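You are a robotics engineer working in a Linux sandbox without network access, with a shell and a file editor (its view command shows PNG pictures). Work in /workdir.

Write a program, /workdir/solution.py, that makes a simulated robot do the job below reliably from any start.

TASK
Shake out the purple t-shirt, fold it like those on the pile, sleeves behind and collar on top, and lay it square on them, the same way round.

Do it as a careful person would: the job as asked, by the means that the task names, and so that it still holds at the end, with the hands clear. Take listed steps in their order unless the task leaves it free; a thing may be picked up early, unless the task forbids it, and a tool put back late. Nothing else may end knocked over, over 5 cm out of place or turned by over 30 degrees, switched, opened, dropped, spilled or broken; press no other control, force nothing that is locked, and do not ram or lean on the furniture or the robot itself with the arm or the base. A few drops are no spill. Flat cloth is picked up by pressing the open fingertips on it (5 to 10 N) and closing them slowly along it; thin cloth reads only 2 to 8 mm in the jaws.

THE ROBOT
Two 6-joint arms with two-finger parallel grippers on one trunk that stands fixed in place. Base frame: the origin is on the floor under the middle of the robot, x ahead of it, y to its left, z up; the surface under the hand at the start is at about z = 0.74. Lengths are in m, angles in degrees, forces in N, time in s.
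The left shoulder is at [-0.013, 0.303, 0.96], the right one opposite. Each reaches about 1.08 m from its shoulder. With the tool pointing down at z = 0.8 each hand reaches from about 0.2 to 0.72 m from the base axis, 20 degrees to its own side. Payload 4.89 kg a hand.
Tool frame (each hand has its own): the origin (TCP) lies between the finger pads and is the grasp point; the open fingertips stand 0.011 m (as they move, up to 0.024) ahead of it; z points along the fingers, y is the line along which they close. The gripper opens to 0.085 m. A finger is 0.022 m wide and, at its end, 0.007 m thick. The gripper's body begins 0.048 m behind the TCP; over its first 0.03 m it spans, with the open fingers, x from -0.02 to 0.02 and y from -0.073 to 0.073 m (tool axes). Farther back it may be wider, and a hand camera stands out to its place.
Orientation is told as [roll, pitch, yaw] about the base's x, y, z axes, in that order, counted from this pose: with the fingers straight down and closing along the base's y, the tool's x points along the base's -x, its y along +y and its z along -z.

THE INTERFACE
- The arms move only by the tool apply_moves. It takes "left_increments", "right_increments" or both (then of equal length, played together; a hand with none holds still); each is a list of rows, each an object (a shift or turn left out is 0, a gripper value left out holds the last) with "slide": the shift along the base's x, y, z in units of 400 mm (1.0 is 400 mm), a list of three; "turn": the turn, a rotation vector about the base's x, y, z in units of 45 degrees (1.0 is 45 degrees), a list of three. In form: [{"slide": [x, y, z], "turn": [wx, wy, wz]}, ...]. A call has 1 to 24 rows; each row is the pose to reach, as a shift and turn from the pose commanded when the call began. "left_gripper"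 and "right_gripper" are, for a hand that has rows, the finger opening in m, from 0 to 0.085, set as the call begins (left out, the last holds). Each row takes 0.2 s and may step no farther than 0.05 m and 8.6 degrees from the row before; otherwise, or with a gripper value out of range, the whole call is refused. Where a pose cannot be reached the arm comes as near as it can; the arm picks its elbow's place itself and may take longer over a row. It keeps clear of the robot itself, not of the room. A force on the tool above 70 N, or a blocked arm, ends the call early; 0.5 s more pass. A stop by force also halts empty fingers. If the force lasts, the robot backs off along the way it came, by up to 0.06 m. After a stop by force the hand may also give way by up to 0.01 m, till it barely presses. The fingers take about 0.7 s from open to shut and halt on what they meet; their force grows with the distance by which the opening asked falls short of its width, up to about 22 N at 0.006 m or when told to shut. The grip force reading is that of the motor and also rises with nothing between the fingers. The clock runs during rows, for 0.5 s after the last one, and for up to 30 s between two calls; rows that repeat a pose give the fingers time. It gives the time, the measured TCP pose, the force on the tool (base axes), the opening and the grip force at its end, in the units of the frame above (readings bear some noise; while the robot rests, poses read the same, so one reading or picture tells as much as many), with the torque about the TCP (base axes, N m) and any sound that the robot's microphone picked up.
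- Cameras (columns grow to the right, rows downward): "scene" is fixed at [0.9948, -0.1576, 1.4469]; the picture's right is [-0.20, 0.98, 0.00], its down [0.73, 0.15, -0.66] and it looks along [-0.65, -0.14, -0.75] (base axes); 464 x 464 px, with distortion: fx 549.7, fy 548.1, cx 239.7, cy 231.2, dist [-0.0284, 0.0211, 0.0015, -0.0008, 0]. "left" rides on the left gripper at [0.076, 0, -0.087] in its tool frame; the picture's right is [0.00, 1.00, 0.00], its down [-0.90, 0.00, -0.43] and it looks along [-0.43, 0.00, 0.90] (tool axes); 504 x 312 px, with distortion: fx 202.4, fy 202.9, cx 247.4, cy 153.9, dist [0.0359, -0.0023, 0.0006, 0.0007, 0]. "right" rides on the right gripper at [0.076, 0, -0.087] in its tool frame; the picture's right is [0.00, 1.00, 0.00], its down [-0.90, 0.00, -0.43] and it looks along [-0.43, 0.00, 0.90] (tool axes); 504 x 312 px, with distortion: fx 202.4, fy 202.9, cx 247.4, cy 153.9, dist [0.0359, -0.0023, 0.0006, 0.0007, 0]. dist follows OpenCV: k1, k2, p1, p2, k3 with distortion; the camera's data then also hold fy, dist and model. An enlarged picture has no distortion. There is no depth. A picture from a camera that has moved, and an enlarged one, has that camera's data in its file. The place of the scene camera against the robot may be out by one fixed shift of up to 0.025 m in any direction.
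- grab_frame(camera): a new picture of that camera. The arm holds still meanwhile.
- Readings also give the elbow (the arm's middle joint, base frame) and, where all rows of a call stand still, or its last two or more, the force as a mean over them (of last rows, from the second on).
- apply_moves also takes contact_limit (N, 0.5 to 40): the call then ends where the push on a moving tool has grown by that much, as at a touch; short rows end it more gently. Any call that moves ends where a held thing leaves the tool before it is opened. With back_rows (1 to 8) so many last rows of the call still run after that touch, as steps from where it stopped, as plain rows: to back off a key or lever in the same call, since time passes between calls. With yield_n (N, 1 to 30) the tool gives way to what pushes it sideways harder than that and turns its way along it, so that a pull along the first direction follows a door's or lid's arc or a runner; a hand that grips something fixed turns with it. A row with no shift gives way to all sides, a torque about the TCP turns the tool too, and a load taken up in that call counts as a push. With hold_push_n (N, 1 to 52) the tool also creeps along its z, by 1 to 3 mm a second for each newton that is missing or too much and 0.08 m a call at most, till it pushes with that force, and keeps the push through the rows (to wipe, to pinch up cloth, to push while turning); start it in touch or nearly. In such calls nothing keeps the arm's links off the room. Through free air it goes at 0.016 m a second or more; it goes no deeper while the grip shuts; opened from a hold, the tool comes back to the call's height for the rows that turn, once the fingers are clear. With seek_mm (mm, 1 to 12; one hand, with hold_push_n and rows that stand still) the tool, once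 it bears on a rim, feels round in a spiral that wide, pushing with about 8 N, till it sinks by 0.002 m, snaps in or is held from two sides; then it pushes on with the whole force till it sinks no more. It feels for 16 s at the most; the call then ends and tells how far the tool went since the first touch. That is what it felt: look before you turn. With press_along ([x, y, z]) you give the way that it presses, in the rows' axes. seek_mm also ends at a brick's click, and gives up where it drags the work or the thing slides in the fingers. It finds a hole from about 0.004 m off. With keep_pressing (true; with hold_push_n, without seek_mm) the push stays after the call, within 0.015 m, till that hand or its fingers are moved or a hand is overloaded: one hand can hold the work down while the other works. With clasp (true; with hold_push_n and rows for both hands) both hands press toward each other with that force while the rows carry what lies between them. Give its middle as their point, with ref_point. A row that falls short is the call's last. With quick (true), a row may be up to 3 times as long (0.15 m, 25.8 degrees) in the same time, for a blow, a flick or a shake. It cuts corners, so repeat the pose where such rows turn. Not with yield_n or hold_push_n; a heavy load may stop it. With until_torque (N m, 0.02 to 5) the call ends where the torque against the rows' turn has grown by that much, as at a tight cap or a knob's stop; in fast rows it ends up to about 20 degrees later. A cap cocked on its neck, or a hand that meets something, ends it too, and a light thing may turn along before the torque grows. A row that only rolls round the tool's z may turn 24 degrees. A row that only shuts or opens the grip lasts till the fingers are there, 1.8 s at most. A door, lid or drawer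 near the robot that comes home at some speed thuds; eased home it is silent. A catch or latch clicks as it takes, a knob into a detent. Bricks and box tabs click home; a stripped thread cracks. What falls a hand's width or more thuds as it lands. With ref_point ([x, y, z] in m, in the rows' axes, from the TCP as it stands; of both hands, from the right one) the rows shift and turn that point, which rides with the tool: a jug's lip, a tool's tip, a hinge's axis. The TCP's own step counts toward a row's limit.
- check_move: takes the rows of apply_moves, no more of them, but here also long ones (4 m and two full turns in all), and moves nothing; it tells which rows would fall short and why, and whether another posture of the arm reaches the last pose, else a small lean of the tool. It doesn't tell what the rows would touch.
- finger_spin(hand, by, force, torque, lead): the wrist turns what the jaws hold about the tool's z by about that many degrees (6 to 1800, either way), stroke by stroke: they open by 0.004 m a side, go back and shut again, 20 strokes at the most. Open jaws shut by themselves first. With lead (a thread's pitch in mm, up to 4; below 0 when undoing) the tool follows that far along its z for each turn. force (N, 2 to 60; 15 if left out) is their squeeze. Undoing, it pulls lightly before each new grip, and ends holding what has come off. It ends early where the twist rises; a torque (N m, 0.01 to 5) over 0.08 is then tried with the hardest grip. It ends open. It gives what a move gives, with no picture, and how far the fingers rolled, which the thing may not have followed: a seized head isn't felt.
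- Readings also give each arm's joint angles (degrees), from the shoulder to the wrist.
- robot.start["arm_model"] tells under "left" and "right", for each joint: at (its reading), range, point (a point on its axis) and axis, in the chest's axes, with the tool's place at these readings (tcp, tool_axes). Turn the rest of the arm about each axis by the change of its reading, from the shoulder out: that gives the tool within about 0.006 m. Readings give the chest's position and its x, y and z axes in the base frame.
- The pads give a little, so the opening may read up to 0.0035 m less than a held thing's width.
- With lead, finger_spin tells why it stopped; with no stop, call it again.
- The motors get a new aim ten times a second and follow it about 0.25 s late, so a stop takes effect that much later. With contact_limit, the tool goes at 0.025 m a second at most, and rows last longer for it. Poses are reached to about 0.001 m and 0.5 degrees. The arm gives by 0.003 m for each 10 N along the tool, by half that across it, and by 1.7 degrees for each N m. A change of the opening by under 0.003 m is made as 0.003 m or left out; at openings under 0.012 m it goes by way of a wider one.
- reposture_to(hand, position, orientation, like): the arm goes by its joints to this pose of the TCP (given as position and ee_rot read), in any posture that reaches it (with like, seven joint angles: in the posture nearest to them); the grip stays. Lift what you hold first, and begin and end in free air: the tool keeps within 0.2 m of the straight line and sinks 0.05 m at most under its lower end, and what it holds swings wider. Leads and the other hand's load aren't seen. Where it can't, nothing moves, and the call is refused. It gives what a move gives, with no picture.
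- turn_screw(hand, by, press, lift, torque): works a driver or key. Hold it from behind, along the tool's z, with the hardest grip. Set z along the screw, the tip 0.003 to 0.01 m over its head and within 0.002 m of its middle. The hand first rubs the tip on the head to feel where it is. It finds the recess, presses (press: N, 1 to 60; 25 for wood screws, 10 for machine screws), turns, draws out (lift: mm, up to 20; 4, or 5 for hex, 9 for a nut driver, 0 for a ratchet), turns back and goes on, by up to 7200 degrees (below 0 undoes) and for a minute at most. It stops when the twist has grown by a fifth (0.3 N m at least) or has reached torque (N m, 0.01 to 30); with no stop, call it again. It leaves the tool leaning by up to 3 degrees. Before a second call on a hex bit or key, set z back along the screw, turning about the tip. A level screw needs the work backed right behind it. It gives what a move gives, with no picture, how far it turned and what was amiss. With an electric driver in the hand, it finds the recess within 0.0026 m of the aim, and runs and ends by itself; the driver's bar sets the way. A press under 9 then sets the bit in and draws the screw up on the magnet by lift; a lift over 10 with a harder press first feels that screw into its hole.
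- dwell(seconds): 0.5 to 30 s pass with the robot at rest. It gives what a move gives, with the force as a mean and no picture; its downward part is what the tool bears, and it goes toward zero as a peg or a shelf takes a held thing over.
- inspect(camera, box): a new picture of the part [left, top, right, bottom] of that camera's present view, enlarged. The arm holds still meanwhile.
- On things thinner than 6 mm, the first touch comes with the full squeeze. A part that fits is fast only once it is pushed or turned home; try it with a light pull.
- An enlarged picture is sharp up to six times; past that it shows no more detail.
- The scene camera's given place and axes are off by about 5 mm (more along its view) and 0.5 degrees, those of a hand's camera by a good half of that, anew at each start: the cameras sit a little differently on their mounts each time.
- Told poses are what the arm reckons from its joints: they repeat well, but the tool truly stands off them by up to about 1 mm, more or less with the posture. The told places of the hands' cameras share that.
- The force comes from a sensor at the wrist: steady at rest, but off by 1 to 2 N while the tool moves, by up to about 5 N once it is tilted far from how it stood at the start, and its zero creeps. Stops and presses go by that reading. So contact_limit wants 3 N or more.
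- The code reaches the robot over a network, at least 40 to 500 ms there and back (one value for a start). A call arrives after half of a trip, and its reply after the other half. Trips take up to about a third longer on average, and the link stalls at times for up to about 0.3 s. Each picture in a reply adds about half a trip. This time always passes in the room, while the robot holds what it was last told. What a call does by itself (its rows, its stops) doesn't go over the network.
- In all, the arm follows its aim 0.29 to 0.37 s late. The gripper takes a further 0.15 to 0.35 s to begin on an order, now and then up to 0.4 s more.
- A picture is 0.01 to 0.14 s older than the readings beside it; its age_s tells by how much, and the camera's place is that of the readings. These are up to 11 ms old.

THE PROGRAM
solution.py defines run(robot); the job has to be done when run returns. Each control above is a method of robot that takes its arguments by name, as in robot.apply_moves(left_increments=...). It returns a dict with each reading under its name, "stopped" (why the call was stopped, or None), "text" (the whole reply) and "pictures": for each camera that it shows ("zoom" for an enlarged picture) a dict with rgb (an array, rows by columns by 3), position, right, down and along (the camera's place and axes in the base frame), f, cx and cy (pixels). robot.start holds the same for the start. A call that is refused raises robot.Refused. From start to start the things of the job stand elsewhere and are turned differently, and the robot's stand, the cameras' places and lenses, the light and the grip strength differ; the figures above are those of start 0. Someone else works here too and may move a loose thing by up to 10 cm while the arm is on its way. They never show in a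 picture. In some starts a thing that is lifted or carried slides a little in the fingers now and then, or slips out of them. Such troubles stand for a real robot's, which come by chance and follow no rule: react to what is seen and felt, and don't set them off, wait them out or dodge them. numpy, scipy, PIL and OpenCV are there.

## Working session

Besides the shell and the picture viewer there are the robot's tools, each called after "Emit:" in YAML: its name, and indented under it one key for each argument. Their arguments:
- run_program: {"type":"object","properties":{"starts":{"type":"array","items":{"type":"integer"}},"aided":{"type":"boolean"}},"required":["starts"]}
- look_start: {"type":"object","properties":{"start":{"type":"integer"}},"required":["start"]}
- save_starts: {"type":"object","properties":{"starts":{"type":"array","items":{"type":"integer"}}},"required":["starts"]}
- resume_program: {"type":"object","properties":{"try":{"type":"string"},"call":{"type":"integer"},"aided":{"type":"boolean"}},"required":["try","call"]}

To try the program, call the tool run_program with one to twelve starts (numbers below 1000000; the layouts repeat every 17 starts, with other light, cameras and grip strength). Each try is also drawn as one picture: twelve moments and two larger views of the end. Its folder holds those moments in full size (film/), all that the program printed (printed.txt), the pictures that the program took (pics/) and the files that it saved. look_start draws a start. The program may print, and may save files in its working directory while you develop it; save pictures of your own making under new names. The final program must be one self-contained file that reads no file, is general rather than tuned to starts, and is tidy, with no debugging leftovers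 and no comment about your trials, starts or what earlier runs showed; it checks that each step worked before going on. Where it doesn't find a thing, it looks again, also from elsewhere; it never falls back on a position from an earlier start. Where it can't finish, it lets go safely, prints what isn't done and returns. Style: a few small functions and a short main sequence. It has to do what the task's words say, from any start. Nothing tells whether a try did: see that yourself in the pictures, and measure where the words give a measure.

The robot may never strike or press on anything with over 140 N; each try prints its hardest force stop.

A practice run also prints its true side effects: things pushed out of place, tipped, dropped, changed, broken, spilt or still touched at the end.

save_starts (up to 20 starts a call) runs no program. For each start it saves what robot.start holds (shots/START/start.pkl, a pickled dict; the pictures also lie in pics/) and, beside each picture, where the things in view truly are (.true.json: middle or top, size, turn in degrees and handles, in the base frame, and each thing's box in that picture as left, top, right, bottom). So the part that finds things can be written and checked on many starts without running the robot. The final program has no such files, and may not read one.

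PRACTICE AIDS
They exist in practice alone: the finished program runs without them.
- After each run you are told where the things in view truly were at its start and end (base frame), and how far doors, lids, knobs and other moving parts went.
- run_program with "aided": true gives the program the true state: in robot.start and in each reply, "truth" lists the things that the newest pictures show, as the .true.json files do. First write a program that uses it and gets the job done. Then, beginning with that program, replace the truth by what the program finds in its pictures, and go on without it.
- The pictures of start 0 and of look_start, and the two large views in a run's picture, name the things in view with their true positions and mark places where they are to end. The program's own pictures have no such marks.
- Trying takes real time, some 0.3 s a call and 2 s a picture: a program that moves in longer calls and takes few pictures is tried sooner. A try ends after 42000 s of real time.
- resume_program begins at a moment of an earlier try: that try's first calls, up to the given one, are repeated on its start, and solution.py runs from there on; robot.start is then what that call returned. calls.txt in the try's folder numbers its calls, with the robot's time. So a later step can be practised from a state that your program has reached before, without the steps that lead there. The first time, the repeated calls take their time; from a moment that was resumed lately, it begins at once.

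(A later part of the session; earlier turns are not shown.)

```bash
cd /workdir; cat dev/c2_see.py
```

```text
# ---------------------------------------------------------------- seeing

def overhead(picture, height):
    """A picture redrawn over GRID as if all in it lay at this height, with the table's colour made white."""
    ray = np.dstack([GRID, np.full(GRID.shape[:2], TABLE + height)]) - picture["position"]
    depth = np.maximum(ray @ picture["along"], 1e-3)
    x, y = np.clip(ray @ picture["right"] / depth, -2, 2), np.clip(ray @ picture["down"] / depth, -2, 2)
    k1, k2, p1, p2, k3 = picture.get("dist", np.zeros(5))
    r2 = x * x + y * y
    radial = 1 + r2 * (k1 + r2 * (k2 + r2 * k3))
    column = picture["f"] * (x * radial + 2 * p1 * x * y + p2 * (r2 + 2 * x * x)) + picture["cx"]
    row = picture.get("fy", picture["f"]) * (y * radial + p1 * (r2 + 2 * y * y) + 2 * p2 * x * y) + picture["cy"]
    rgb = np.asarray(picture["rgb"], np.float32)
    inside = (r2 < 4) & (column > 1) & (row > 1) & (column < rgb.shape[1] - 2) & (row < rgb.shape[0] - 2)
    seen = inside & ((y < 0.13) | (abs(x) < 0.30) & (y < 0.62))
    light = rgb[rgb.sum(2) >= np.percentile(rgb.sum(2), 75)]
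    rgb = cv2.remap(rgb / np.median(light, 0), column.astype(np.float32), row.astype(np.float32), cv2.INTER_LINEAR)
    red, green, blue = cv2.GaussianBlur(rgb * inside[..., None], (0, 0), 0.8).transpose(2, 0, 1)
    total = red + green + blue + 0.2
    return SimpleNamespace(
        picture=picture, seen=seen, light=np.log(total),
        purple=((blue - green) / total > 0.075) & (blue > red),
        pink=((red - green) / total > 0.075) & (blue > green) & (red > blue),
        orange=((red - blue) / total > 0.13) & (green > blue))


def largest(mask):
    labels, _ = ndimage.label(mask)
    return labels == 1 + np.argmax(np.bincount(labels.ravel(), minlength=2)[1:])


def grown(mask, reach):
    return cv2.distanceTransform(np.uint8(~mask), cv2.DIST_L2, 5) * CELL <= reach


def signed_gap(mask):
    outside, inside = (cv2.distanceTransform(np.uint8(m), cv2.DIST_L2, 5) for m in (~mask, mask))
    return CELL * np.where(mask, 0.5 - inside, outside - 0.5)


def garment(view, colour):
    """The largest patch of a colour together with its orange print, or None."""
    core = largest(~grown(~grown(colour, 0.003), 0.005))
    core = grown(core, 0.003)
    if core.sum() * CELL ** 2 < 0.005:
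        return None
    hull = cv2.fillConvexPoly(np.zeros(core.shape, np.uint8), cv2.convexHull(cv2.findNonZero(np.uint8(core))), 1) > 0
    emblem = view.orange & grown(hull, 0.006)
    mask = core | grown(emblem, 0.012) & ~grown(~grown(core | emblem, 0.012), 0.012)
    mask = ndimage.binary_fill_holes(largest(mask))
    edge = max(cv2.findContours(np.uint8(mask), cv2.RETR_EXTERNAL, cv2.CHAIN_APPROX_NONE)[0], key=len)
    corners = cv2.approxPolyDP(edge, 2.5, True)[:, 0]
    return SimpleNamespace(
        view=view, mask=mask, points=GRID[mask], emblem=GRID[emblem & mask], area=mask.sum() * CELL ** 2,
        outline=GRID[edge[:, 0, 1], edge[:, 0, 0]], corners=GRID[corners[:, 1], corners[:, 0]],
        gap=signed_gap(mask), whole=view.seen[grown(mask, 0.008)].all())


def photograph(arms, centre, facing=None, height=0.48):
    """A picture of the table round a point, from the hand that is nearest to it."""
    hand = min(SIDE, key=lambda h: norm(centre - BASE[h][:2]))
    out = unit(centre - BASE[hand][:2])
    ahead = out if facing is None else facing
    poses = np.array([waypoint(centre - 0.05 * ahead - back * out, height, 5 * ahead - 100 * back * out,
                               angle(out) + wrap(angle(ahead) - angle(out))) for back in np.arange(0, 0.4, 0.01)])
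    arms.travel({hand: poses[np.argmin(trouble(hand, poses, arms.relief)[0])]}, opening=0.085)
    return arms.robot.grab_frame(camera=hand)["pictures"][hand]


def find(arms, colour, centre, level, height=0.48):
    """The garment of this colour, seen whole. Looks again from elsewhere where it is cut off or missing."""
    places = [centre + offset for offset in ([0, 0.3], [0, -0.3], [0.2, 0], [-0.2, 0])]
    cloth, facing = None, None
    for attempt in range(7):
        view = overhead(photograph(arms, centre, facing, height), level)
        cloth = garment(view, getattr(view, colour) & view.seen)
        if cloth and (cloth.whole or attempt >= 2):
            return cloth
        if cloth:
            centre, size, turn = cv2.minAreaRect(np.float32(cloth.outline))
            centre, height = np.array(centre), height + 0.04
            out = angle(centre - min(BASE.values(), key=lambda base: norm(centre - base[:2]))[:2])
            facing = heading(out + wrap(turn + 90 * (size[0] > size[1]) - out, 180))
        elif places:
            centre = places.pop(0)
    raise Unfinished(f"the {colour} shirt was not found")


def shows_print(cloth):
    return len(cloth.emblem) * CELL ** 2 > 0.002


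def rectangle(cloth, collar):
    """The frame at the middle of a folded shirt, with y roughly at the collar's angle, and its size."""
    def bounds(degrees):
        return np.percentile(Frame([0, 0], degrees).local(cloth.points[::3]), [1.5, 98.5], axis=0)

    turn = min(collar + np.arange(-45, 45, 1.0), key=lambda degrees: np.ptp(bounds(degrees), axis=0).prod())
    return Frame(Frame([0, 0], turn).world(bounds(turn).mean(0)), turn), np.ptp(bounds(turn), axis=0) / 0.97


# ---------------------------------------------------------------- the table and what stands on it

def table_edge(view, centre):
    """The table's frame: origin on its front edge, y inward. The edge is the strongest step down in brightness."""
    clear = view.seen & ~grown(view.purple | view.pink, 0.015)
    inward = angle(centre) + np.arange(-70, 70, 1.0)
    depths, along = np.arange(0.04, 0.5, 0.004), np.arange(-0.28, 0.281, 0.01)
    ahead = heading(inward)[:, None, None]
    lines = centre - depths[:, None, None] * ahead + along[:, None] * left_of(ahead)
    near, far = lines - 0.006 * ahead, lines + 0.006 * ahead
    step = np.clip(at(view.light, far) - at(view.light, near), -0.4, 0.4) * at(clear, near) * at(clear, far)
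    i, j = np.unravel_index(step.mean(2).argmax(), step.shape[:2])
    return Frame(centre - depths[j] * heading(inward[i]), inward[i])


def wall_depth(view, frame):
    """How far in the table meets the wall: a dark seam along it."""
    depths, along = np.arange(0.45, 0.9, 0.004), np.arange(-0.35, 0.351, 0.01)
    lines = frame.world(np.stack(np.broadcast_arrays(along, depths[:, None]), -1))
    sides = [lines - 0.02 * frame.y, lines + 0.02 * frame.y]
    dip = np.minimum(*[at(view.light, side) for side in sides]) - at(view.light, lines)
    return depths[(np.clip(dip, -0.05, 0.05) * at(view.seen, sides[0]) * at(view.seen, sides[1])).sum(1).argmax()]


def find_tub(picture, where):
    """The cells under the washing tub, found by its thin bright rim."""
    view = overhead(picture, 0.083)
    light = cv2.GaussianBlur(view.light, (0, 0), 1.0)
    ridge = np.max([light - np.maximum(np.roll(light, step, (0, 1)), np.roll(light, np.negative(step), (0, 1)))
                    for step in ((5, 0), (0, 5), (4, 4), (4, -4))], axis=0)
    ridge = np.float32(np.clip(ridge, 0, 0.06) * (where & ~grown(~view.seen, 0.015)))[::2, ::2]
    patch = np.stack(np.meshgrid(*[np.arange(-46, 47) * 2 * CELL] * 2, indexing="ij"), -1)

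    def beyond_rim(frame, points):
        corner = abs(frame.local(points)) - [0.098, 0.093]
        return norm(above(corner, 0)) + np.minimum(corner.max(-1), 0) - 0.032

    best = (0.018, None)
    for degrees in range(0, 180, 3):
        rim = np.float32(abs(beyond_rim(Frame([0, 0], degrees), patch)) < 0.003)
        score = cv2.filter2D(ridge, -1, rim / rim.sum(), borderType=cv2.BORDER_CONSTANT)
        if score.max() > best[0]:
            best = score.max(), Frame(GRID[::2, ::2][np.unravel_index(score.argmax(), score.shape)], degrees)
    return best[0], beyond_rim(best[1], GRID) < 0.025 if best[1] else np.zeros(GRID.shape[:2], bool)


class Table:
    """relief: the height of what stands at each cell; crowding: how far a cell lies outside the free top."""

    def __init__(self, arms):
        views = [overhead(picture, 0.03) for picture in arms.robot.start["pictures"].values()]
        near = (norm(GRID) > 0.35) & (norm(GRID) < 1.1)
        heap = max((largest(view.purple & near) for view in views), key=np.sum)
        shirt = self.find_shirt(arms, GRID[heap].mean(0) if heap.any() else np.array([0.65, 0]), 0.01)
        self.frame = table_edge(shirt.view, self.shirt_at)
        self.read([photograph(arms, self.frame.world([across, 0.28]), self.frame.y) for across in (0.22, 0, -0.22)])
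        self.find_pile(arms)

    def read(self, pictures):
        views = [overhead(picture, 0) for picture in pictures]
        across, depth = self.frame.local(GRID).transpose(2, 0, 1)
        wall = np.median([wall_depth(view, self.frame) for view in views])
        self.top = (depth > 0) & (depth < wall) & (abs(across) < 0.65)
        seen = np.any([view.seen for view in views], axis=0)
        shirt = grown(np.any([largest(view.purple) for view in views], axis=0), 0.02)
        pink = np.any([view.pink & view.seen for view in views], axis=0) & self.top & (depth > 0.02) & ~shirt
        pile = largest(~grown(~pink, 0.014))
        self.pile_at = GRID[pile].mean(0) if pile.any() else self.frame.origin
        self.fixed = np.where(depth > 0, 0.0, np.where(GRID[..., 0] < 0.2, 0.06, -0.3))
        self.fixed[self.top & (~seen & (depth > 0.2) | grown(pink & ~grown(pile, 0.08), 0.015))] = 0.06
        plain = self.top & (depth > 0.03) & ~grown(pink, 0.025) & ~shirt
        self.fixed[max((find_tub(picture, plain) for picture in pictures), key=lambda tub: tub[0])[1]] = 0.09
        self.fixed[(depth > wall - 0.02) | (across > np.where(depth > -0.1, 0.58, 0.5))] = 1.0
        self.top &= (abs(across) < 0.45) & (depth > 0.025)

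    def find_pile(self, arms):
        cloth = find(arms, "pink", self.pile_at, PILE_HEIGHT - 0.012, height=0.36)
        if not shows_print(cloth):
            raise Unfinished("it could not be seen which way round the pile lies")
        frame, self.pile_size = rectangle(cloth, angle(cloth.points.mean(0) - cloth.emblem.mean(0)))
        self.set_pile(arms, frame)

    def find_shirt(self, arms, centre, level, height=0.48):
        cloth = find(arms, "purple", centre, level, height)
        self.shirt_at = cloth.points.mean(0)
        return cloth

    def set_pile(self, arms, frame):
        self.pile, self.pile_at = frame, frame.origin
        under = (abs(frame.local(GRID)) < PILE_SIZE / 2).all(-1)
        self.relief = arms.relief = np.where(under, PILE_HEIGHT, self.fixed)
        free = self.top & ~grown(self.relief > 0, 0.025) & ~grown(self.relief > 0.05, 0.03) & ~grown(self.relief > 0.5, 0.07)
        self.crowding = cv2.distanceTransform(np.uint8(~free), cv2.DIST_L2, 5) * CELL
        self.spots = GRID[::8, ::8][self.crowding[::8, ::8] < 0.02]
```

```bash
cd /workdir; cat dev/c3_spread.py
```

```text
# ---------------------------------------------------------------- the shape of a t-shirt
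# In a shirt's frame the origin is the middle of the hem and y points to the collar.

def polyline(*corners, spacing=0.015):
    return np.vstack([np.linspace(a, b, max(2, int(norm(np.subtract(b, a)) / spacing))) for a, b in zip(corners, corners[1:])])


HEM = polyline((-0.14, 0), (0.14, 0))
HEM_END = np.vstack([HEM, mirrored(polyline((HALF_WIDTH, 0.02), (HALF_WIDTH, 0.11)))])
FLANK = polyline((HALF_WIDTH, 0.02), (HALF_WIDTH, 0.22))
SHOULDERS = mirrored(polyline((0, 0.43), (0.03, 0.435), (0.052, 0.445), (0.075, 0.433), (0.125, 0.406), spacing=0.008))


def gaps(cloth, frame, shape):
    """How far each point of a shape lies outside the cloth."""
    return ndimage.map_coordinates(cloth.gap, ((frame.world(shape) - GRID[0, 0]) / CELL).T, order=1, mode="nearest")


def fit(cloth, frame, shape):
    """The frame near this one in which the shape lies best on the cloth's outline."""
    def moved(change):
        return Frame(frame.origin + change[:2], frame.angle + 300 * change[2])

    best = optimize.least_squares(lambda change: np.r_[gaps(cloth, moved(change), shape), 0.15 * change],
                                  np.zeros(3), loss="soft_l1", f_scale=0.003, x_scale=0.01)
    return moved(best.x)


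def find_hem(cloth):
    """The frame of the likeliest hem, a straight edge of the shirt's width between square corners, and its misfit."""
    def misfit(frame):
        hollow = above(gaps(cloth, frame, HEM_END * [0.8, 0.8] + [0, 0.03]), 0)
        x, y = frame.local(cloth.outline).T
        stray = above(abs(x[y < 0.1]).max(initial=0), 0.19) + above(-y.min(), 0.03)
        return np.minimum(abs(gaps(cloth, frame, HEM_END)), 0.03).mean() + hollow.mean() + 0.2 * stray

    guesses = [Frame((a + b) / 2, angle(b - a) + 90) for a, b in itertools.permutations(cloth.corners, 2)
               if 0.22 < norm(b - a) < 0.36]
    frames = [fit(cloth, frame, HEM_END) for frame in sorted(guesses, key=misfit)[:5]]
    return min(((frame, misfit(frame)) for frame in frames), key=lambda found: found[1], default=(None, 1))


def flat_frame(cloth, hem, slack):
    """The shirt's frame if it lies flat and open with both sleeves out, within limits times the slack; else None."""
    x, y = hem.local(cloth.outline).T
    short = LENGTH - y[abs(x) < 0.08].max()
    body = np.vstack([mirrored(FLANK[:-3]), HEM, SHOULDERS - [0, short]])
    frame = fit(cloth, hem, body)
    misfit = abs(gaps(cloth, frame, body))
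    sleeves = min(x[y > 0.2].max(initial=0), -x[y > 0.2].min(initial=0))
    if max(abs(short) / 0.028, misfit.mean() / 0.0044, np.percentile(misfit, 95) / 0.0135) < slack and sleeves > 0.175:
        return frame


def tip_spot(table, cloth, tip):
    """Where to pinch a tip of the outline, farther in on the pile, and the direction into the cloth."""
    inward = unit(cloth.points[norm(cloth.points - tip) < 0.05].mean(0) - tip)
    return tip + (0.04 if level(table.relief, tip + 0.04 * inward) else 0.016) * inward, inward


def hem_corner(cloth, frame, side):
    points = frame.local(cloth.outline)
    points = points[points[:, 1] < 0.12]
    return points[np.argmax(points @ [side, -1])]


# ---------------------------------------------------------------- shaking out

def strain(hand, points, height):
    """A rough cost of having this hand at these points."""
    away, other = norm(points - BASE[hand][:2]), norm(points - BASE[hand][:2] * [1, -1])
    reach = np.hypot(away, height - BASE[hand][2])
    return 100 * above(reach, 0.85) + 3000 * above(reach, 1.05) + 500 * above(0.33, away) + 500 * above(0.47, other)


def pair_strain(left, right, height=0):
    crossing = abs(line_turn(left, right))
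    return strain("left", left, height) + strain("right", right, height) + 0.1 * above(crossing, 45) + 3 * above(crossing, 85)


def either_way(first, second):
    return np.minimum(pair_strain(first, second), pair_strain(second, first))


def placements(table, footprint, cost):
    """For each direction, the frame on the free top that costs least: [(cost, frame)], best first."""
    found = []
    for degrees in np.arange(0, 360, 10) + table.frame.angle:
        frame = Frame([0, 0], degrees)

        def where(point):
            return table.spots + frame.world(point)

        crowding = at(table.crowding, table.spots[:, None] + frame.world(footprint))
        costs = 1500 * crowding.max(1) + 3000 * crowding.mean(1) + cost(where, degrees)
        costs += 30 * norm(where(footprint.mean(0)) - table.frame.world([-0.04, 0.26]))
        found.append((costs.min(), Frame(table.spots[costs.argmin()], degrees)))
    return sorted(found, key=lambda option: option[0])


def lay_ways(pinches, frame, offsets, drop, turn=0):
    """Ways that lift the held points till the cloth hangs free, shake it, and lay it down along the frame's y."""
    top, start = drop + 0.05, frame.world([0, 1.08 * drop])
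    held = np.array([pinch.held for pinch in pinches.values()])
    middle = held.mean(0)
    ways = []
    for point, offset in zip(held, offsets):
        arm = angle(point - middle)
        radius = np.linspace(0.95 * norm(point - middle), 0.92 * abs(offset), 4)
        way = [waypoint(middle + radius[0] * heading(arm), 0.13)]
        way += [waypoint(middle + k / 3 * (start - middle) + radius[k] * heading(arm + k / 3 * turn),
                         top * share, turn=k / 3 * turn) for k, share in ((1, 0.7), (2, 0.95), (3, 1))]
        way += [waypoint(way[-1][:2], top + 0.09, turn=turn)]
        way += [waypoint(frame.world([taut * offset, short * drop]), 0.012 + high * drop, turn=turn)
                for short, high, taut in zip((1.08, 0.82, 0.49, 0.2, 0), (1.03, 0.64, 0.26, 0.06, 0), (0.94, 0.97, 0.98, 1, 1))]
        ways.append(way)
    return ways


def draw_out(arms, table, cloth, laid):
    """Lifts the shirt by a tip, at best the one that hung lowest when it was last laid, and lays it down in a line."""
    def routes(pinches):
        hand, = pinches

        def cost(where, _):
            near, far = where([0, 0]), where([0, 0.48])
            inland = table.frame.local(where([0, 0.3]))[:, 1]
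            return strain(hand, near, 0) + strain(hand, where([0, 0.54]), 0.6) + either_way(near, far) + 2000 * above(0.19, inland)

        for extra, frame in placements(table, mirrored(polyline((0.03, -0.02), (0.11, 0.25), (0.08, 0.48), spacing=0.06)), cost)[:3]:
            yield extra, lay_ways(pinches, frame, [0], 0.5), frame

    tips = cloth.outline[::4]
    slimness = np.array([-np.sum(norm(cloth.points[::4] - tip) < 0.06) / 700 for tip in tips])
    score = slimness + 1.5 * norm(tips - cloth.points.mean(0)) - 5 * at(table.crowding, tips) + 0.01 * RANDOM.normal(size=len(tips))
    if laid:
        score += 5 * laid.local(tips)[:, 1]
    for _ in range(4):
        tip = tips[score.argmax()]
        plan = plan_carry([tip_spot(table, cloth, tip)], routes, table.relief)
        if plan:
            return lay(arms, table, plan, 0.5, thickness=0.012)
        score[norm(tips - tip) < 0.06] = -np.inf


def lay_strain(where, x, drop):
    """A rough cost of a lay with the left hand this far to the left and the right hand opposite."""
    return sum(pair_strain(where([x, y]), where([-x, y]), height) for y, height in ((0, 0), (1.08 * drop, drop + 0.1)))


def plan_two_handed(table, spots, drop, half, places, sides=(1, -1), bite=0.04):
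    """Lays the cloth from two spots, held 2 * half apart, at one of places(x of the left hand).
    Side +1 puts the first spot on the left of the frame's y."""
    def routes(pinches):
        first, held = SIDE[next(iter(pinches))], np.array([pinch.held for pinch in pinches.values()])
        options = [(cost, frame, side) for side in sides for cost, frame in places(side * first * half)]
        for cost, frame, side in sorted(options, key=lambda option: option[0]):
            offsets = [side * half, -side * half]
            turn = line_turn(*frame.world([[offsets[0], 0], [offsets[1], 0]])[::first]) - line_turn(*held[::first])
            turn += wrap(angle(side * frame.x) - angle(held[0] - held[1]) - turn)
            yield cost, lay_ways(pinches, frame, offsets, drop, turn), frame

    return plan_carry(spots, routes, table.relief, bite)


def folding_places(table, side):
    """Where the shirt can be laid, with the left hand on this side of it, and then folded: [(cost, frame)]."""
    def cost(where, _):
        laying = lay_strain(where, 0.135 * side, 0.44)
        halving = np.min([sum(pair_strain(where([x, y]), where([-x, y])) for y in (0, 0.39)) for x in (0.07, -0.07)], 0)
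        sides = sum(np.minimum(either_way(where([0.15 * side, 0]), where([0.21 * side, 0.32])), 30) for side in (1, -1))
        inland = np.minimum(*[table.frame.local(where([x, 0]))[:, 1] for x in (0.12, -0.12)])
        return laying + halving + sides + 3000 * above(0.055, inland)

    def sequel(laid):
        frames = [Frame(laid.world(drift), laid.angle) for drift in mirrored([[0.015, 0], [0.015, -0.03]])]
        plans = [plan_half_fold(table, frame, mirrored([[0.071, 0.012]]), LENGTH) for frame in frames]
        plans += [plan_side_fold(table, laid, side, [spot]) for side in (1, -1) for spot in ([0.155, -0.005], [0.215, 0.31])]
        return sum(0.1 * plan.cost + sum(abs(pinch.askew) / 2 for pinch in plan.pinches.values()) if plan else 150
                   for plan in plans)

    footprint = mirrored(polyline((0, -0.02), (0.175, -0.02), (0.175, 0.2), (0.225, 0.32), (0.07, 0.44), (0, 0.44), spacing=0.06))
    return [(rough + sequel(frame), frame) for rough, frame in placements(table, footprint, cost)[:6]]


def lay(arms, table, plan, drop, thickness, stroke=0.0):
    """Carries out a lay; gives the frame along which the cloth was laid, or None."""
    if plan and arms.carry(plan, thickness, stroke=stroke, shake_at=4):
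        table.shirt_at = plan.note[0].world([0, drop / 2])
        return plan.note[0]


def lay_by_tips(arms, table, cloth, tips, sides=(1, -1)):
    """Hangs the shirt from two tips of its outline."""
    spots = [tip_spot(table, cloth, tip) for tip in tips]
    half = 0.49 * norm(spots[0][0] - spots[1][0]) - 0.018
    footprint = mirrored(polyline((0, -0.02), (half + 0.02, -0.02), (half * 0.8, 0.33), (0, 0.36), spacing=0.07))

    def places(x):
        return placements(table, footprint, lambda where, _: lay_strain(where, x, 0.34))[:3]

    if half > 0.11:
        return lay(arms, table, plan_two_handed(table, spots, 0.34, half, places, sides), 0.3, thickness=0.008, stroke=-0.03)


def far_tips(cloth, laid):
    """The tip that hung lowest, and the one farthest from it."""
    first = cloth.corners[np.argmax(laid.local(cloth.corners)[:, 1])]
    return first, cloth.corners[np.argmax(norm(cloth.corners - first))]


def sleeve_tips(cloth, hem):
    points = cloth.outline[hem.local(cloth.outline)[:, 1] > 0.2]
    return [points[np.argmax(hem.local(points) @ [side, 0.3])] for side in (1, -1)]


def lay_by_hem(arms, table, cloth, hem, face_up, bite=0.028):
    """Hangs the shirt from the corners of its hem and lays it on its face where both hands can fold it."""
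    inward, inset, stroke = ([0, 1], [0.014, 0.010], 0.03) if face_up else ([1, 0], [0.010, 0.014], -0.02)
    spots = [(hem.world(hem_corner(cloth, hem, side) + np.multiply(inset, [-side, 1])),
              hem.world(np.multiply(inward, [-side, 1])) - hem.origin) for side in (1, -1)]
    half = HALF_WIDTH - 0.002 - inset[0] - inward[0] * bite / 2

    def places(x):
        return [(cost + 50 * table.used.count(frame), frame) for cost, frame in table.folding_places[np.sign(x)]]

    plan = plan_two_handed(table, spots, 0.44, half, places, [-1 if face_up else 1], bite)
    table.used.append(lay(arms, table, plan, 0.42, thickness=0.004, stroke=stroke))
    return table.used[-1]


def shake_out(arms, table):
    """Lays the shirt down again and again till it lies flat on its face; gives what is seen then, and its frame."""
    laid, face_up, steps = None, False, ["none"]
    while arms.reading["clock"] < LAST_LAY:
        cloth = table.find_shirt(arms, table.shirt_at, level(table.relief, table.shirt_at) + 0.006)
        hem, misfit = find_hem(cloth)
        spread = misfit < 0.009 and cloth.area > 0.07 and steps[-4:] != ["hem"] * 4
        face_up = not face_up if steps[-1] == "sleeves" else shows_print(cloth)
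        if misfit < 0.009 and not face_up and steps[-1] == "hem":
            flat = flat_frame(cloth, hem, min(0.85 + 0.12 * steps.count("hem"), 1.5))
            if flat:
                return cloth, flat
        tangled = steps[-1] == "tips" and cloth.area < 0.055 or steps[-2:] == ["tips"] * 2
        if spread and steps[-2:] != ["failed"] * 2:
            step, laid = "hem", lay_by_hem(arms, table, cloth, hem, face_up)
        elif spread and steps[-3:] != ["failed"] * 3:
            step, laid = "sleeves", lay_by_tips(arms, table, cloth, sleeve_tips(cloth, hem), [1])
        elif laid and not tangled:
            step, laid = "tips", lay_by_tips(arms, table, cloth, far_tips(cloth, laid))
        else:
            step, laid = "draw", draw_out(arms, table, cloth, laid)
        steps.append(step if laid else "failed")
    raise Unfinished("the shirt could not be spread flat")
```

```bash
cd /workdir; cat dev/c4_fold.py; cat dev/hook.py; cat dev/b.py
```

```text
# ---------------------------------------------------------------- folding

FOLD_LINE, FOLDED_LENGTH, HEM_PULL = 0.086, 0.218, 0.002


def plan_fold(table, spots, target, bite):
    """Turns the cloth at the spots over in an arc. target(held point) gives its end, top, last height and last lean.
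    A hand that closed askew turns to the mirrored angle on the way, as the cloth in it does."""
    def arc(pinch, share):
        start, (end, top, height, lean) = pinch.held, target(pinch.held)
        return [waypoint(start + k * (end - start), 0.004 + k * height + top * (1 - abs(2 * k - 1) ** 1.5),
                         k * lean * unit(end - start), -k * share * pinch.askew) for k in np.arange(1, 7) / 6]

    def routes(pinches):
        for share in (2, 1, 0) if any(pinch.askew for pinch in pinches.values()) else (2,):
            yield 150 * (2 - share), [arc(pinch, share) for pinch in pinches.values()]

    return plan_carry(spots, routes, table.relief, bite)


def follow(arms, table, cloth, frame, side):
    """Looks at the shirt again and finds its frame by the part of the outline that was left alone."""
    still = frame.local(cloth.outline[::4])
    still = still[side * still[:, 0] < 0.04]
    now = table.find_shirt(arms, frame.world([0, LENGTH / 2]), 0.008)
    shifts = [0, now.points.mean(0) - cloth.points.mean(0)]
    frames = [fit(now, Frame(frame.origin + shift, frame.angle), still) for shift in shifts]
    frame = min(frames, key=lambda found: abs(gaps(now, found, still)).mean())
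    if abs(gaps(now, frame, still)).mean() > 0.008:
        raise Spoiled("the shirt slid out of shape")
    return now, frame


def flap_spot(cloth, frame, side, zone):
    """Where to take hold of a side's hem corner or sleeve, and how far that part sticks out over the fold line."""
    points = frame.local(cloth.outline) * [side, 1]
    points = points[points[:, 1] < 0.14] if zone == "hem" else points[points[:, 1] >= 0.22]
    excess = points[:, 0].max() - FOLD_LINE
    if zone == "hem":
        points = points[points[:, 0] > FOLD_LINE + 0.5 * excess] if excess > 0 else points
        return points[np.argmax(points @ [1, -0.7])] + [-0.01, 0.012], excess
    return points[points[:, 0] > FOLD_LINE + excess - 0.012].mean(0) - [0.01, 0], excess


def plan_side_fold(table, frame, side, spots, layer=0, bite=0.03, aside=0.0):
    """Turns the cloth at these spots, given as if on the left side, over that side's fold line.
    The spots are moved aside, away from the shirt's tips, by this much."""
    def target(point):
        x, y = frame.local(point) * [side, 1]
        mirror, top = 2 * FOLD_LINE - x, 0.7 * (x - FOLD_LINE)
        if y < 0.2:
            return frame.world([side * min(mirror - HEM_PULL, 0.045), 0.012 + aside]), max(top, 0.03), 0.014, 10
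        slack, reach, least = (0.018, 0.06, 0.03) if len(spots) == 2 else (0.002, 0.03, 0.075)
        return frame.world([side * min(mirror + slack, reach), y]), max(top, least), 0.024 + 0.01 * layer, 30

    spots = [(x, y + aside) if y < 0.2 else (x - 0.6 * aside, y) for x, y in spots]
    plan = plan_fold(table, [(frame.world([side * x, y]), -side * frame.x) for x, y in spots], target, bite)
    if plan and (len(spots) == 1 or plan.cost < 280):
        return plan


def fold_sides(arms, table, cloth, frame):
    """Folds both sides with their sleeves onto the back; gives what is seen then, and the frame."""
    for layer, side in enumerate(sorted((1, -1), key=lambda side: side * frame.x @ table.frame.y)):
        bite = 0.03
        for zones in (["hem", "sleeve"], ["sleeve"], ["hem"], ["sleeve"], ["hem"]):
            spots, excesses = zip(*[flap_spot(cloth, frame, side, zone) for zone in zones])
            plans = (plan_side_fold(table, frame, side, spots, layer, bite, aside) for aside in (0, 0.02, 0.04)[:5 - 2 * len(zones)])
            plan = next(filter(None, plans), None) if min(excesses) > 0.02 else None
            if plan:
                bite = bite if arms.carry(plan, stroke=0.02) else 0.042
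                cloth, frame = follow(arms, table, cloth, frame, side)
        if max(flap_spot(cloth, frame, side, zone)[1] for zone in ("hem", "sleeve")) > 0.035:
            raise Spoiled("a side would not stay folded in")
    return cloth, frame


def strip_frame(cloth, frame):
    """The frame of a shirt whose sides are folded in, from the middles of its two ends."""
    x, y = frame.local(cloth.points).T
    ends = [frame.world([np.percentile(x[abs(y - y.min() - place) < 0.03], [2, 98]).mean(), y.min() + place]) for place in (0.06, 0.34)]
    frame = Frame(ends[0], angle(ends[1] - ends[0]))
    return Frame(frame.world([0, np.percentile(frame.local(cloth.points)[:, 1], 1) - 0.004]), frame.angle)


def plan_half_fold(table, frame, spots, length):
    def target(point):
        x, y = frame.local(point)
        return frame.world([x, 2 * (length - FOLDED_LENGTH) - 0.014 - y]), 0.135, 0.03, 30

    return plan_fold(table, [(frame.world(spot), frame.y) for spot in spots], target, 0.036)


def fold_in_half(arms, table, cloth, frame):
    """Brings the hem over toward the shoulders; gives what is seen then, and the frame."""
    for depth in (0.012, 0.018, 0.024, 0.032):
        frame = strip_frame(cloth, frame)
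        x, y = frame.local(cloth.points).T
        edges = np.percentile(x[y < 0.035], [99, 1])
        plans = (plan_half_fold(table, frame, [[place, y[abs(x - place) < 0.008].min() + depth] for place in places], y.max())
                 for places in (edges - [0.016, -0.016], edges - [0.008, -0.008]))
        held = arms.carry(next(filter(None, plans), None), thickness=0.004, force=8, stroke=0.025)
        cloth = table.find_shirt(arms, frame.world([0, LENGTH * (0.72 if held else 0.5)]), 0.014)
        length = np.ptp(frame.local(cloth.outline)[:, 1])
        if length < 0.28:
            return cloth, frame
        if length < np.ptp(y) - 0.04:
            break
    raise Spoiled("the shirt could not be folded in half")


# ---------------------------------------------------------------- laying it on the pile

STACK_BITE, STACK_STROKE, STACK_LEAN, COLLAR_END = 0.05, -0.02, 35, 0.103
LAY_DOWN = (1.14, 1.04), (1.0, 0.9), (0.68, 0.73), (0.33, 0.44), (0.13, 0.2), (0, 0)


def plan_hang(table, package, size, goal, floor, flip):
    """Lifts the folded shirt by the corners of its fold till it hangs, and lays it down at the goal, collar first."""
    def way(pinch, turn):
        x, y = package.local(pinch.held)
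        hang, low, twist = size[1] / 2 - y + 0.012 + 0.01 * flip, floor + 0.025, turn - 2 * flip * pinch.askew
        top = low + hang + 0.01
        lifted, over = package.world([0, y + 0.08]), goal.world([0, COLLAR_END + (LAY_DOWN[0][0] - 1) * hang])
        points = [waypoint(package.world([x, y + ahead]), height) for ahead, height in ((0.03, 0.07), (0.06, 0.16), (0.08, top))]
        points += [waypoint(lifted + k * (over - lifted) + x * heading(package.angle + 90 + k * turn), top, turn=k * twist)
                   for k in (0.3, 0.6, 0.9)]
        return points + [waypoint(goal.world([-x if flip else x, COLLAR_END + (short - 1) * hang]), low + high * hang,
                                  -STACK_LEAN * (1 - 0.6 * short) * goal.y, twist) for short, high in LAY_DOWN]

    def routes(pinches):
        stance = line_turn(pinches["left"].held, pinches["right"].held)
        turn = wrap(stance + goal.angle - package.angle + 180 * flip) - stance
        if abs(stance + turn) < 125:
            yield abs(turn) / 4, [way(pinch, turn) for pinch in pinches.values()], goal

    corners = mirrored([[size[0] / 2 - 0.022, STACK_BITE / 2 - 0.006 - size[1] / 2]])
    return plan_carry([(corner, package.y) for corner in package.world(corners)], routes, table.relief, STACK_BITE)


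def plan_push(table, start, shift):
    """How shut fingers can push the pile along one of its axes; or None."""
    ahead = unit(start.world(shift) - start.origin)
    rim = start.world([0, 0.008] - unit(shift) * (PILE_SIZE / 2 + 0.007))
    stations = [(-0.026, 0.12), (-0.026, 0.002), (norm(shift), 0.002), (norm(shift) - 0.015, 0.008), (norm(shift) - 0.015, 0.12)]
    leans = LEANS[(LEANS @ ahead < -10) & (unit(LEANS) @ ahead < -0.6)]
    options = []
    for (hand, other), turn in itertools.product(itertools.permutations(SIDE), range(-90, 91, 45)):
        poses = np.tile([waypoint(rim + along * ahead, height, turn=turn + angle(rim - BASE[hand][:2]))
                         for along, height in stations], (len(leans), 1, 1))
        poses[..., 3:5] = leans[:, None]
        poses[..., 2] += 0.012 * np.sin(np.radians(norm(leans)))[:, None]
        bad, balls = trouble(hand, poses, table.fixed)
        bad += clash(balls, arm_at(other, PARK[other])[0], 0.035)
        costs = 2e4 * bad.max(1) + norm(leans + 25 * ahead) + abs(turn) / 10
        options.append(SimpleNamespace(cost=costs.min(), hand=hand, poses=poses[costs.argmin()], end=start.shifted(shift)))
    best = min(options, key=lambda option: option.cost)
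    return best if best.cost < 250 else None


def push_pile(arms, table, goal, axes):
    """Pushes the pile to the goal, first along one of its axes and then along the other."""
    for axis in np.eye(2)[axes]:
        shift = axis * table.pile.local(goal.origin)
        plan = norm(shift) > 0.018 and plan_push(table, table.pile, shift)
        if plan and arms.travel({plan.hand: plan.poses[0]}, opening=0):
            if arms.go({plan.hand: plan.poses[1:2]}, step=0.03) and arms.go({plan.hand: plan.poses[2:3]}, step=0.012):
                table.set_pile(arms, plan.end)
            arms.go({plan.hand: arms.pose(plan.hand) + plan.poses[3:] - plan.poses[2]}, step=0.03, settle=0)


def pile_places(table):
    """Where the pile stands, and the places nearer to the left arm to which it can be pushed and from which it can be put back."""
    def both_ways(start, shift):
        return not shift.any() or plan_push(table, start, shift) and plan_push(table, start.shifted(shift), -shift)

    places = [table.pile]
    for aside in np.outer([0, 0.06, 0.12], [1, 0]):
        if both_ways(table.pile, aside):
            start = table.pile.shifted(aside)
            places += [start.shifted(nearer) for nearer in np.outer(np.arange(not aside.any(), 7), [0, -0.03])
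                       if table.frame.local(start.world(nearer))[1] > 0.1 and both_ways(start, nearer)]
    return places


def plan_delivery(table, package, size, flip, goals):
    """The best way to lay the folded shirt on the pile, with the pile at one of these places."""
    body = package.world(mirrored(polyline((0, -0.5), (0.5, -0.5), (0.5, 0.5), (0, 0.5), spacing=0.1)) * size)
    plans = []
    for goal in goals:
        shift = table.pile.local(goal.origin).round(3)
        swept = [table.pile.shifted(shift * part) for part in ([1, 0], [1, 0.5], [1, 1]) if shift.any()]
        if not any((abs(frame.local(body)) < PILE_SIZE / 2 - 0.005).all(1).any() for frame in swept):
            plan = plan_hang(table, package, size, goal, PILE_HEIGHT, flip)
            if plan:
                plan.cost += 100 * np.count_nonzero(shift) + 300 * abs(shift).sum()
                plans.append(plan)
    return min(plans, key=lambda plan: plan.cost, default=None)


def plan_stopover(table, package, size, flip, goals):
    """Lays the folded shirt face up on the table, turned so that the hands can change over and take it on to the pile."""
    def cost(where, _):
        ends = [(where([0.07, y]), where([-0.07, y]), height) for y, height in ((-0.09, 0), (0.08, 0.25))]
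        return sum(pair_strain(a, b, height) + pair_strain(b, a, height) for a, b, height in ends) / 2

    plans = []
    for _, stop in placements(table, mirrored([[0.07, 0.09], [0.07, -0.09]]), cost)[:12]:
        plan = plan_hang(table, package, size, stop, 0, flip)
        sequel = plan and plan_delivery(table, stop, size, False, goals)
        if sequel:
            plan.cost += sequel.cost
            plans.append(plan)
    return min(plans, key=lambda plan: plan.cost, default=None)


def faults(table, cloth):
    """How the shirt on the pile falls short of neat; each measure reaches 1 at its limit."""
    package, size = rectangle(cloth, table.pile.angle)
    edges = np.percentile(table.pile.local(cloth.points), [0.7, 99.3], axis=0) * [[-1], [1]]
    outline, emblem = package.local(cloth.outline), package.local(cloth.emblem[at(cloth.gap, cloth.emblem) < -0.008])
    if len(emblem) * CELL ** 2 < 0.0027:
        return {"not showing its front": np.inf}
    chest = outline[abs(outline[:, 0] - emblem[:, 0].mean()) < 0.03, 1].max() - np.percentile(emblem[:, 1], 99)
    pink = ~grown(~(cloth.view.pink & cloth.view.seen), 0.004) & (norm(GRID - table.pile_at) < 0.26)
    return {"of another size": abs(size - table.pile_size - 0.006).max() / 0.023,
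            "off the pile's edges": max(abs(edges - table.pile_size / 2 - 0.003).max(), cloth.gap[pink].max(initial=0)) / 0.022,
            "askew": abs(wrap(package.angle - table.pile.angle)) / 8,
            "ragged": max((1 - cloth.area / size.prod()) / 0.07, (abs(outline) - size / 2).max() / 0.016),
            "not showing its collar in the middle": max(abs(emblem[:, 0].mean()) / 0.022, 0.08 / max(chest, 0.01))}


def lowest_point(arms, table, side):
    """How far down this side of the pile the shirt reaches, as a height; it is looked at aslant."""
    picture = photograph(arms, table.pile.world([0.36 * side, 0.08]), table.pile.y, 0.2)
    view = overhead(picture, 0)
    cloth = garment(view, view.purple & view.seen)
    if cloth is None:
        return PILE_HEIGHT
    edge, camera = ((side * table.pile.local(points)[..., 0]).max() for points in (cloth.outline, picture["position"][:2]))
    return (picture["position"][2] - TABLE) * (PILE_SIZE[0] / 2 + 0.01 - edge) / (camera - edge)


def look_at_pile(arms, table):
    return table.find_shirt(arms, table.pile_at, PILE_HEIGHT + 0.015, height=0.36)


def lay_on_pile(arms, table, cloth, frame):
    """Turns the folded shirt face up and lays it on the pile; gives what is seen then."""
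    for _ in range(6):
        package, size = rectangle(cloth, frame.angle)
        if abs(size - table.pile_size - [0.004, 0]).max() > 0.035:
            raise Spoiled("the folded shirt is not of the pile's shape")
        flip, goals = not shows_print(cloth), pile_places(table)
        plan = plan_delivery(table, package, size, flip, goals)
        if plan and plan.note[0] is not table.pile:
            push_pile(arms, table, plan.note[0], [0, 1])
            table.find_pile(arms)
            plan = plan_hang(table, package, size, table.pile, PILE_HEIGHT, flip)
        elif not plan:
            plan = plan_stopover(table, package, size, flip, goals)
            if not plan:
                break
        frame = plan.note[0] if arms.carry(plan, thickness=0.014, force=12, stroke=STACK_STROKE, slow_from=8) else package
        if frame is table.pile:
            return look_at_pile(arms, table)
        cloth = table.find_shirt(arms, frame.origin, 0.014)
    raise Spoiled("the folded shirt could not be laid on the pile")


def check(table, cloth):
    wrong = [fault for fault, measure in faults(table, cloth).items() if measure > 1]
    if wrong:
        raise Spoiled("the shirt on the pile is " + " and ".join(wrong))


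def put_back(arms, table, cloth):
    """Pushes the pile back to where it stood, following it by the shirt on top."""
    for _ in range(3):
        if norm(table.pile.origin - table.home.origin) < 0.03:
            return
        pile, before = table.pile, rectangle(cloth, table.pile.angle)[0]
        push_pile(arms, table, table.home, [1, 0])
        cloth = look_at_pile(arms, table)
        after = rectangle(cloth, pile.angle)[0]
        table.set_pile(arms, Frame(after.world(before.local(pile.origin)), pile.angle + after.angle - before.angle))
        check(table, cloth)
    if norm(table.pile.origin - table.home.origin) > 0.045:
        raise Unfinished("the pile could not be pushed back to its place")


def stack(arms, table, cloth, frame):
    """Lays the folded shirt on the pile, checks it, and puts the pile back if it was drawn nearer."""
    table.find_pile(arms)
    table.home = table.home or table.pile
    try:
        cloth = lay_on_pile(arms, table, cloth, frame)
        check(table, cloth)
        if any(lowest_point(arms, table, side) < 0.018 for side in (1, -1)):
            raise Spoiled("a corner of the shirt hangs down the pile's side")
    except Spoiled:
        push_pile(arms, table, table.home, [1, 0])
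        raise
    put_back(arms, table, cloth)


def fold_and_stack(arms, table):
    """Does the whole job, starting over from the shaking out where a step has spoilt the shirt."""
    table.folding_places, table.used, table.home = {side: folding_places(table, side) for side in (1, -1)}, [], None
    while True:
        try:
            cloth, frame = shake_out(arms, table)
            cloth, frame = fold_sides(arms, table, cloth, frame)
            cloth, frame = fold_in_half(arms, table, cloth, frame)
            return stack(arms, table, cloth, frame)
        except Spoiled as reason:
            if arms.reading["clock"] > LAST_START:
                raise
            print("Starting over:", reason)


def run(robot):
    arms = Arms(robot)
    try:
        fold_and_stack(arms, Table(arms))
    except (Unfinished, robot.Refused) as reason:
        print("Not done:", reason)
    arms.travel({}, opening=0.085)


# ================= development hook
import sys, time, traceback
V = dict(cap=690)
_log = open("log.txt", "w"); _poses = open("poses.txt", "w"); _S = SimpleNamespace(k=0, arms=None, pic=None, truth=None, tag="", cpu=time.process_time())
def _r(x): return np.round(np.asarray(x, float), 3).tolist()
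def say(*a):
    print(f"{_S.arms.reading['clock']:6.1f}" if _S.arms else "", *a, file=_log, flush=True)
class _Robot:
    def __init__(s, r): s.r, s.start, s.n, s.Refused = r, r.start, 0, r.Refused
    def apply_moves(s, **a):
        out = s.r.apply_moves(**a); s.n += 1
        if out["stopped"]: say("   STOP", s.n, str(out["stopped"])[:150])
        for l in out.get("text", "").split("\n"):
            if "as far as" in l or "short" in l: say("   SHORT", s.n, l[:220])
        print(s.n, out["clock"], len(a.get("left_increments") or a["right_increments"]), *[k for k in ("quick", "hold_push_n") if k in a], *[(h[0], _r(out[h + "_position"]), out[h + "_ee_rot"], out[h + "_gripper_width"], out.get(h + "_joint angles")) for h in SIDE], file=_poses, flush=True)
        f = max(np.linalg.norm(out[h + "_ft_force"]) for h in SIDE)
        if f > 20: say("   FORCE", s.n, round(f))
        return out
    def grab_frame(s, **a):
        if _S.arms.reading["clock"] > V["cap"] and a["camera"] != "scene" and not _S.arms.holding(["left"]) and not _S.arms.holding(["right"]): V["cap"] = 1e9; raise Unfinished("cap")
        out = s.r.grab_frame(**a); s.n += 1; _S.pic = out["pictures"][a["camera"]]; _S.truth = out.get("truth"); return out
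def _ortho(p, c, z, half=.33, res=.0015, frame=None):
    g = np.stack(np.meshgrid(np.arange(half, -half, -res), np.arange(half, -half, -res)), -1)
    ray = np.dstack([Frame(c, frame or 0).world(g), np.full(g.shape[:2], TABLE + z)]) - p["position"]
    d = np.maximum(ray @ p["along"], 1e-3); x, y = ray @ p["right"] / d, ray @ p["down"] / d
    k1, k2, p1, p2, k3 = p.get("dist", np.zeros(5)); r2 = np.minimum(x * x + y * y, 4); q = 1 + r2 * (k1 + r2 * k2)
    return cv2.remap(np.ascontiguousarray(p["rgb"]), np.float32(p["f"] * x * q + p["cx"]), np.float32(p.get("fy", p["f"]) * y * q + p["cy"]), cv2.INTER_CUBIC)[..., ::-1]
def peek(arms):
    say("  peek call", arms.robot.n)
    for c in ("scene", "left", "right"):
        cv2.imwrite(f"p{_S.k:02d}_{arms.robot.n}_{c}.png", np.asarray(arms.robot.grab_frame(camera=c)["pictures"][c]["rgb"])[..., ::-1])
    return True
def _wrap(name, after=None, owner=None):
    f = getattr(owner, name) if owner else globals()[name]
    def g(*a, **k):
        if name in _TAGS: _S.tag = _TAGS[name]; say(name, "call", _S.arms.robot.n)
        out = f(*a, **k)
        if after: after(out, *a, **k)
        return out
    setattr(owner, name, g) if owner else globals().__setitem__(name, g)
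_TAGS = dict(draw_out="draw", lay_by_tips="tips", lay_by_hem="hem", fold_sides="side", fold_in_half="half", lay_on_pile="placed", push_pile="placed")
def _found(c, arms, colour, centre, level, height=None):
    if colour == "purple":
        _S.k += 1; cv2.imwrite(f"v{_S.k:02d}_{_S.tag}.png", _ortho(_S.pic, c.points.mean(0), level))
    t = [t for t in _S.truth or [] if "shirt" in t["name"] and (colour in t["name"] or "pink" in t["name"] and _S.tag in ("placed", "tug"))]
    say("  see", colour, _S.k, "call", arms.robot.n, _r(c.points.mean(0)), "area", round(c.area, 4), "emblem", round(len(c.emblem) * .04), "whole", c.whole, *[{k: v for k, v in x.items() if k not in ("name", "box")} for x in t[:2]])
    if colour == "purple" and _S.tag in ("placed", "tug", "half"):
        cv2.imwrite(f"w{_S.k:02d}_{_S.tag}.png", _ortho(_S.pic, _S.table.pile.origin if _S.tag != "half" else c.points.mean(0), level, .18, .0008, _S.table.pile.angle))
def _plan(p, spots, *a, **k):
    if any(f.name in ("sequel", "plan_delivery", "plan_stopover") for f in traceback.extract_stack()) and not k.get("top"): return
    cpu = time.process_time(); _S.cpu, d = cpu, cpu - _S.cpu
    say("  plan", _r([s[0] for s in spots]), p and (round(p.cost), [(_r(n.origin), round(n.angle)) for n in p.note]), "cpu", round(d, 1))
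    for h, path in (p.paths.items() if p else []):
        say("     ", h, "closing", round(p.pinches[h].closing), "askew", p.pinches[h].askew, "from", _r(path[0]), "to", _r(path[-1]), "leans", np.round(norm(path[:, 3:5])).astype(int).tolist())
def _pinched(ok, arms, plan, *a):
    say("  pinch", ok, *[(h, arms.reading[h + "_gripper_width"], _r((arms.pose(h) - plan.paths[h][0])[:3]), _r(arms.reading[h + "_ft_force"])) for h in plan.paths])
_release = Arms.release
def _rel(self, plan, *a, **k):
    say("  release", *[(h, self.reading[h + "_gripper_width"], _r((self.pose(h) - p[-1])[:3])) for h, p in plan.paths.items()]); _release(self, plan, *a, **k)
Arms.release = _rel
for _n in _TAGS: _wrap(_n)
_wrap("plan_delivery", lambda p, t, f, *a: any(x.name == "plan_stopover" for x in traceback.extract_stack()) or (say("  delivery"), _plan(p, [[f.origin]], top=1))); _wrap("plan_stopover", lambda p, t, f, *a: (say("  stopover"), _plan(p, [[f.origin]], top=1)))
_wrap("plan_push", lambda o, *a: any(x.name == "pile_places" for x in traceback.extract_stack()) or say("  push", o and (o.hand, round(o.cost), _r(o.poses[1]), _r(o.poses[2]))))
_wrap("find", _found); _wrap("plan_carry", _plan); _wrap("pinch", _pinched, Arms)
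_wrap("travel", lambda ok, arms, goals, *a, **k: ok or say("   TRAVEL FAILED", {h: (_r(g), _r(arms.pose(h))) for h, g in goals.items()}), Arms)
_wrap("find_hem", lambda o, c: say("  hem", o[0] and (_r(o[0].origin), round(o[0].angle)), round(o[1], 4)))
_wrap("plan_travel", lambda o, *a: (o.tight > .04 or len(o.route) > 4) and say("   route", len(o.route), "tight", round(o.tight, 3), "cost", round(o.cost)))
_wrap("strip_frame", lambda o, c, f: say("  strip", _r(o.origin), round(o.angle, 1), [_r(np.percentile(p[abs(p[:, 1] - y) < .01, 0], [0, 100])) for p in [o.local(c.points)] for y in (.02, .1, .2, .3, .37) if (abs(p[:, 1] - y) < .01).any()]))
_wrap("flat_frame", lambda o, c, h, k: say("  flat", o and (_r(o.origin), round(o.angle)), _r(np.ptp(h.local(c.outline), axis=0))))
_wrap("rectangle", lambda o, c, *a: say("  rect", _r(o[0].origin), round(o[0].angle, 1), _r(o[1]), "extent", _r([o[0].local(c.outline).min(0), o[0].local(c.outline).max(0)])))
_wrap("flap_spot", lambda o, c, f, s, z: o[1] > .02 and say("  flap", s, z, _r(o[0]), round(o[1], 3)))
_wrap("follow", lambda o, *a: say("  frame", _r(o[1].origin), round(o[1].angle, 1)))
_wrap("set_pile", lambda o, t, a, f: (setattr(_S, "table", t), say("  pile", _r(f.origin), round(f.angle, 1))), Table)
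_wrap("faults", lambda o, t, c: say("  faults", {k[:9]: round(float(v), 2) for k, v in o.items()}, "edges", _r(np.percentile(t.pile.local(c.points), [0.7, 99.3], axis=0)), "pile", _r(t.pile_size)))
def _low(o, arms, table, side):
    say("  lowest", side, round(o, 3), "call", arms.robot.n, "cam", _r(table.pile.local(_S.pic["position"][:2])))
    cv2.imwrite(f"w{_S.k:02d}_side{side}.png", _ortho(_S.pic, table.pile.origin, 0, .18, .0008, table.pile.angle))
_wrap("lowest_point", _low)
_lowest, _lay_on_pile = lowest_point, lay_on_pile
def lowest_point(arms, table, side): return _S.low[side]
def lay_on_pile(arms, table, *a):
    cloth = _lay_on_pile(arms, table, *a); f = faults(table, cloth)
    _S.low = {side: _lowest(arms, table, side) for side in (1, -1)}
    if V.get("pat") and max(f.values()) < 1.3:
        say("PAT"); package, size = rectangle(cloth, table.pile.angle)
        for x in (0.06, -0.06):
            spot = package.world([x, 0.045 - size[1] / 2])
            plan = plan_carry([(spot, package.y)], lambda p: [(0, [[waypoint(spot, 0.1)]])], table.relief)
            if plan:
                (hand, path), = plan.paths.items()
                if arms.press({hand: path[0]}, 0.03, 0.024, 6):
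                    say("  pressed", _r(arms.pose(hand)))
                    if V["pat"] == 2: arms.go({hand: [arms.pose(hand)]}, settle=3, opening=0.06, hold_push_n=4, press_along=[0, 0, -1])
                arms.go({hand: [arms.pose(hand) + [0, 0, .09, 0, 0, 0]]}, settle=0)
        cloth = look_at_pile(arms, table)
    return cloth
_stack = stack
def stack(arms, *a):
    _stack(arms, *a); say("SUCCESS")
    if arms.reading["clock"] < V["cap"] - 290: raise Spoiled("practice")
_print = print
def print(*a, **k):
    if "file" not in k: say("PRINT", *a)
    _print(*a, **k)
_init = Arms.__init__
def _ini(self, robot): _init(self, robot); _S.arms = self
Arms.__init__ = _ini
_run = run
def run(robot):
    sc = VARIANTS and robot.start["pictures"].get("scene")
    V.update(VARIANTS.get(str(round(float(sc["f"]) + float(sc["position"][0]), 3)), {}) if sc else {}); say(V); globals().update({k: v for k, v in V.items() if k.isupper()})
    try: globals().get("experiment", _run)(_Robot(robot))
    except Exception:
        say(traceback.format_exc()); print("CRASH", traceback.format_exc()[-300:])
    say("end")
import sys; sys.path.insert(0,'/workdir/dev'); import mk
F=['c1_arms.py','c2_see.py','c3_spread.py','c4_fold.py','hook.py']
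def build(V={},extra=[]): mk.build(F+extra,V)
if __name__=='__main__': build()
```

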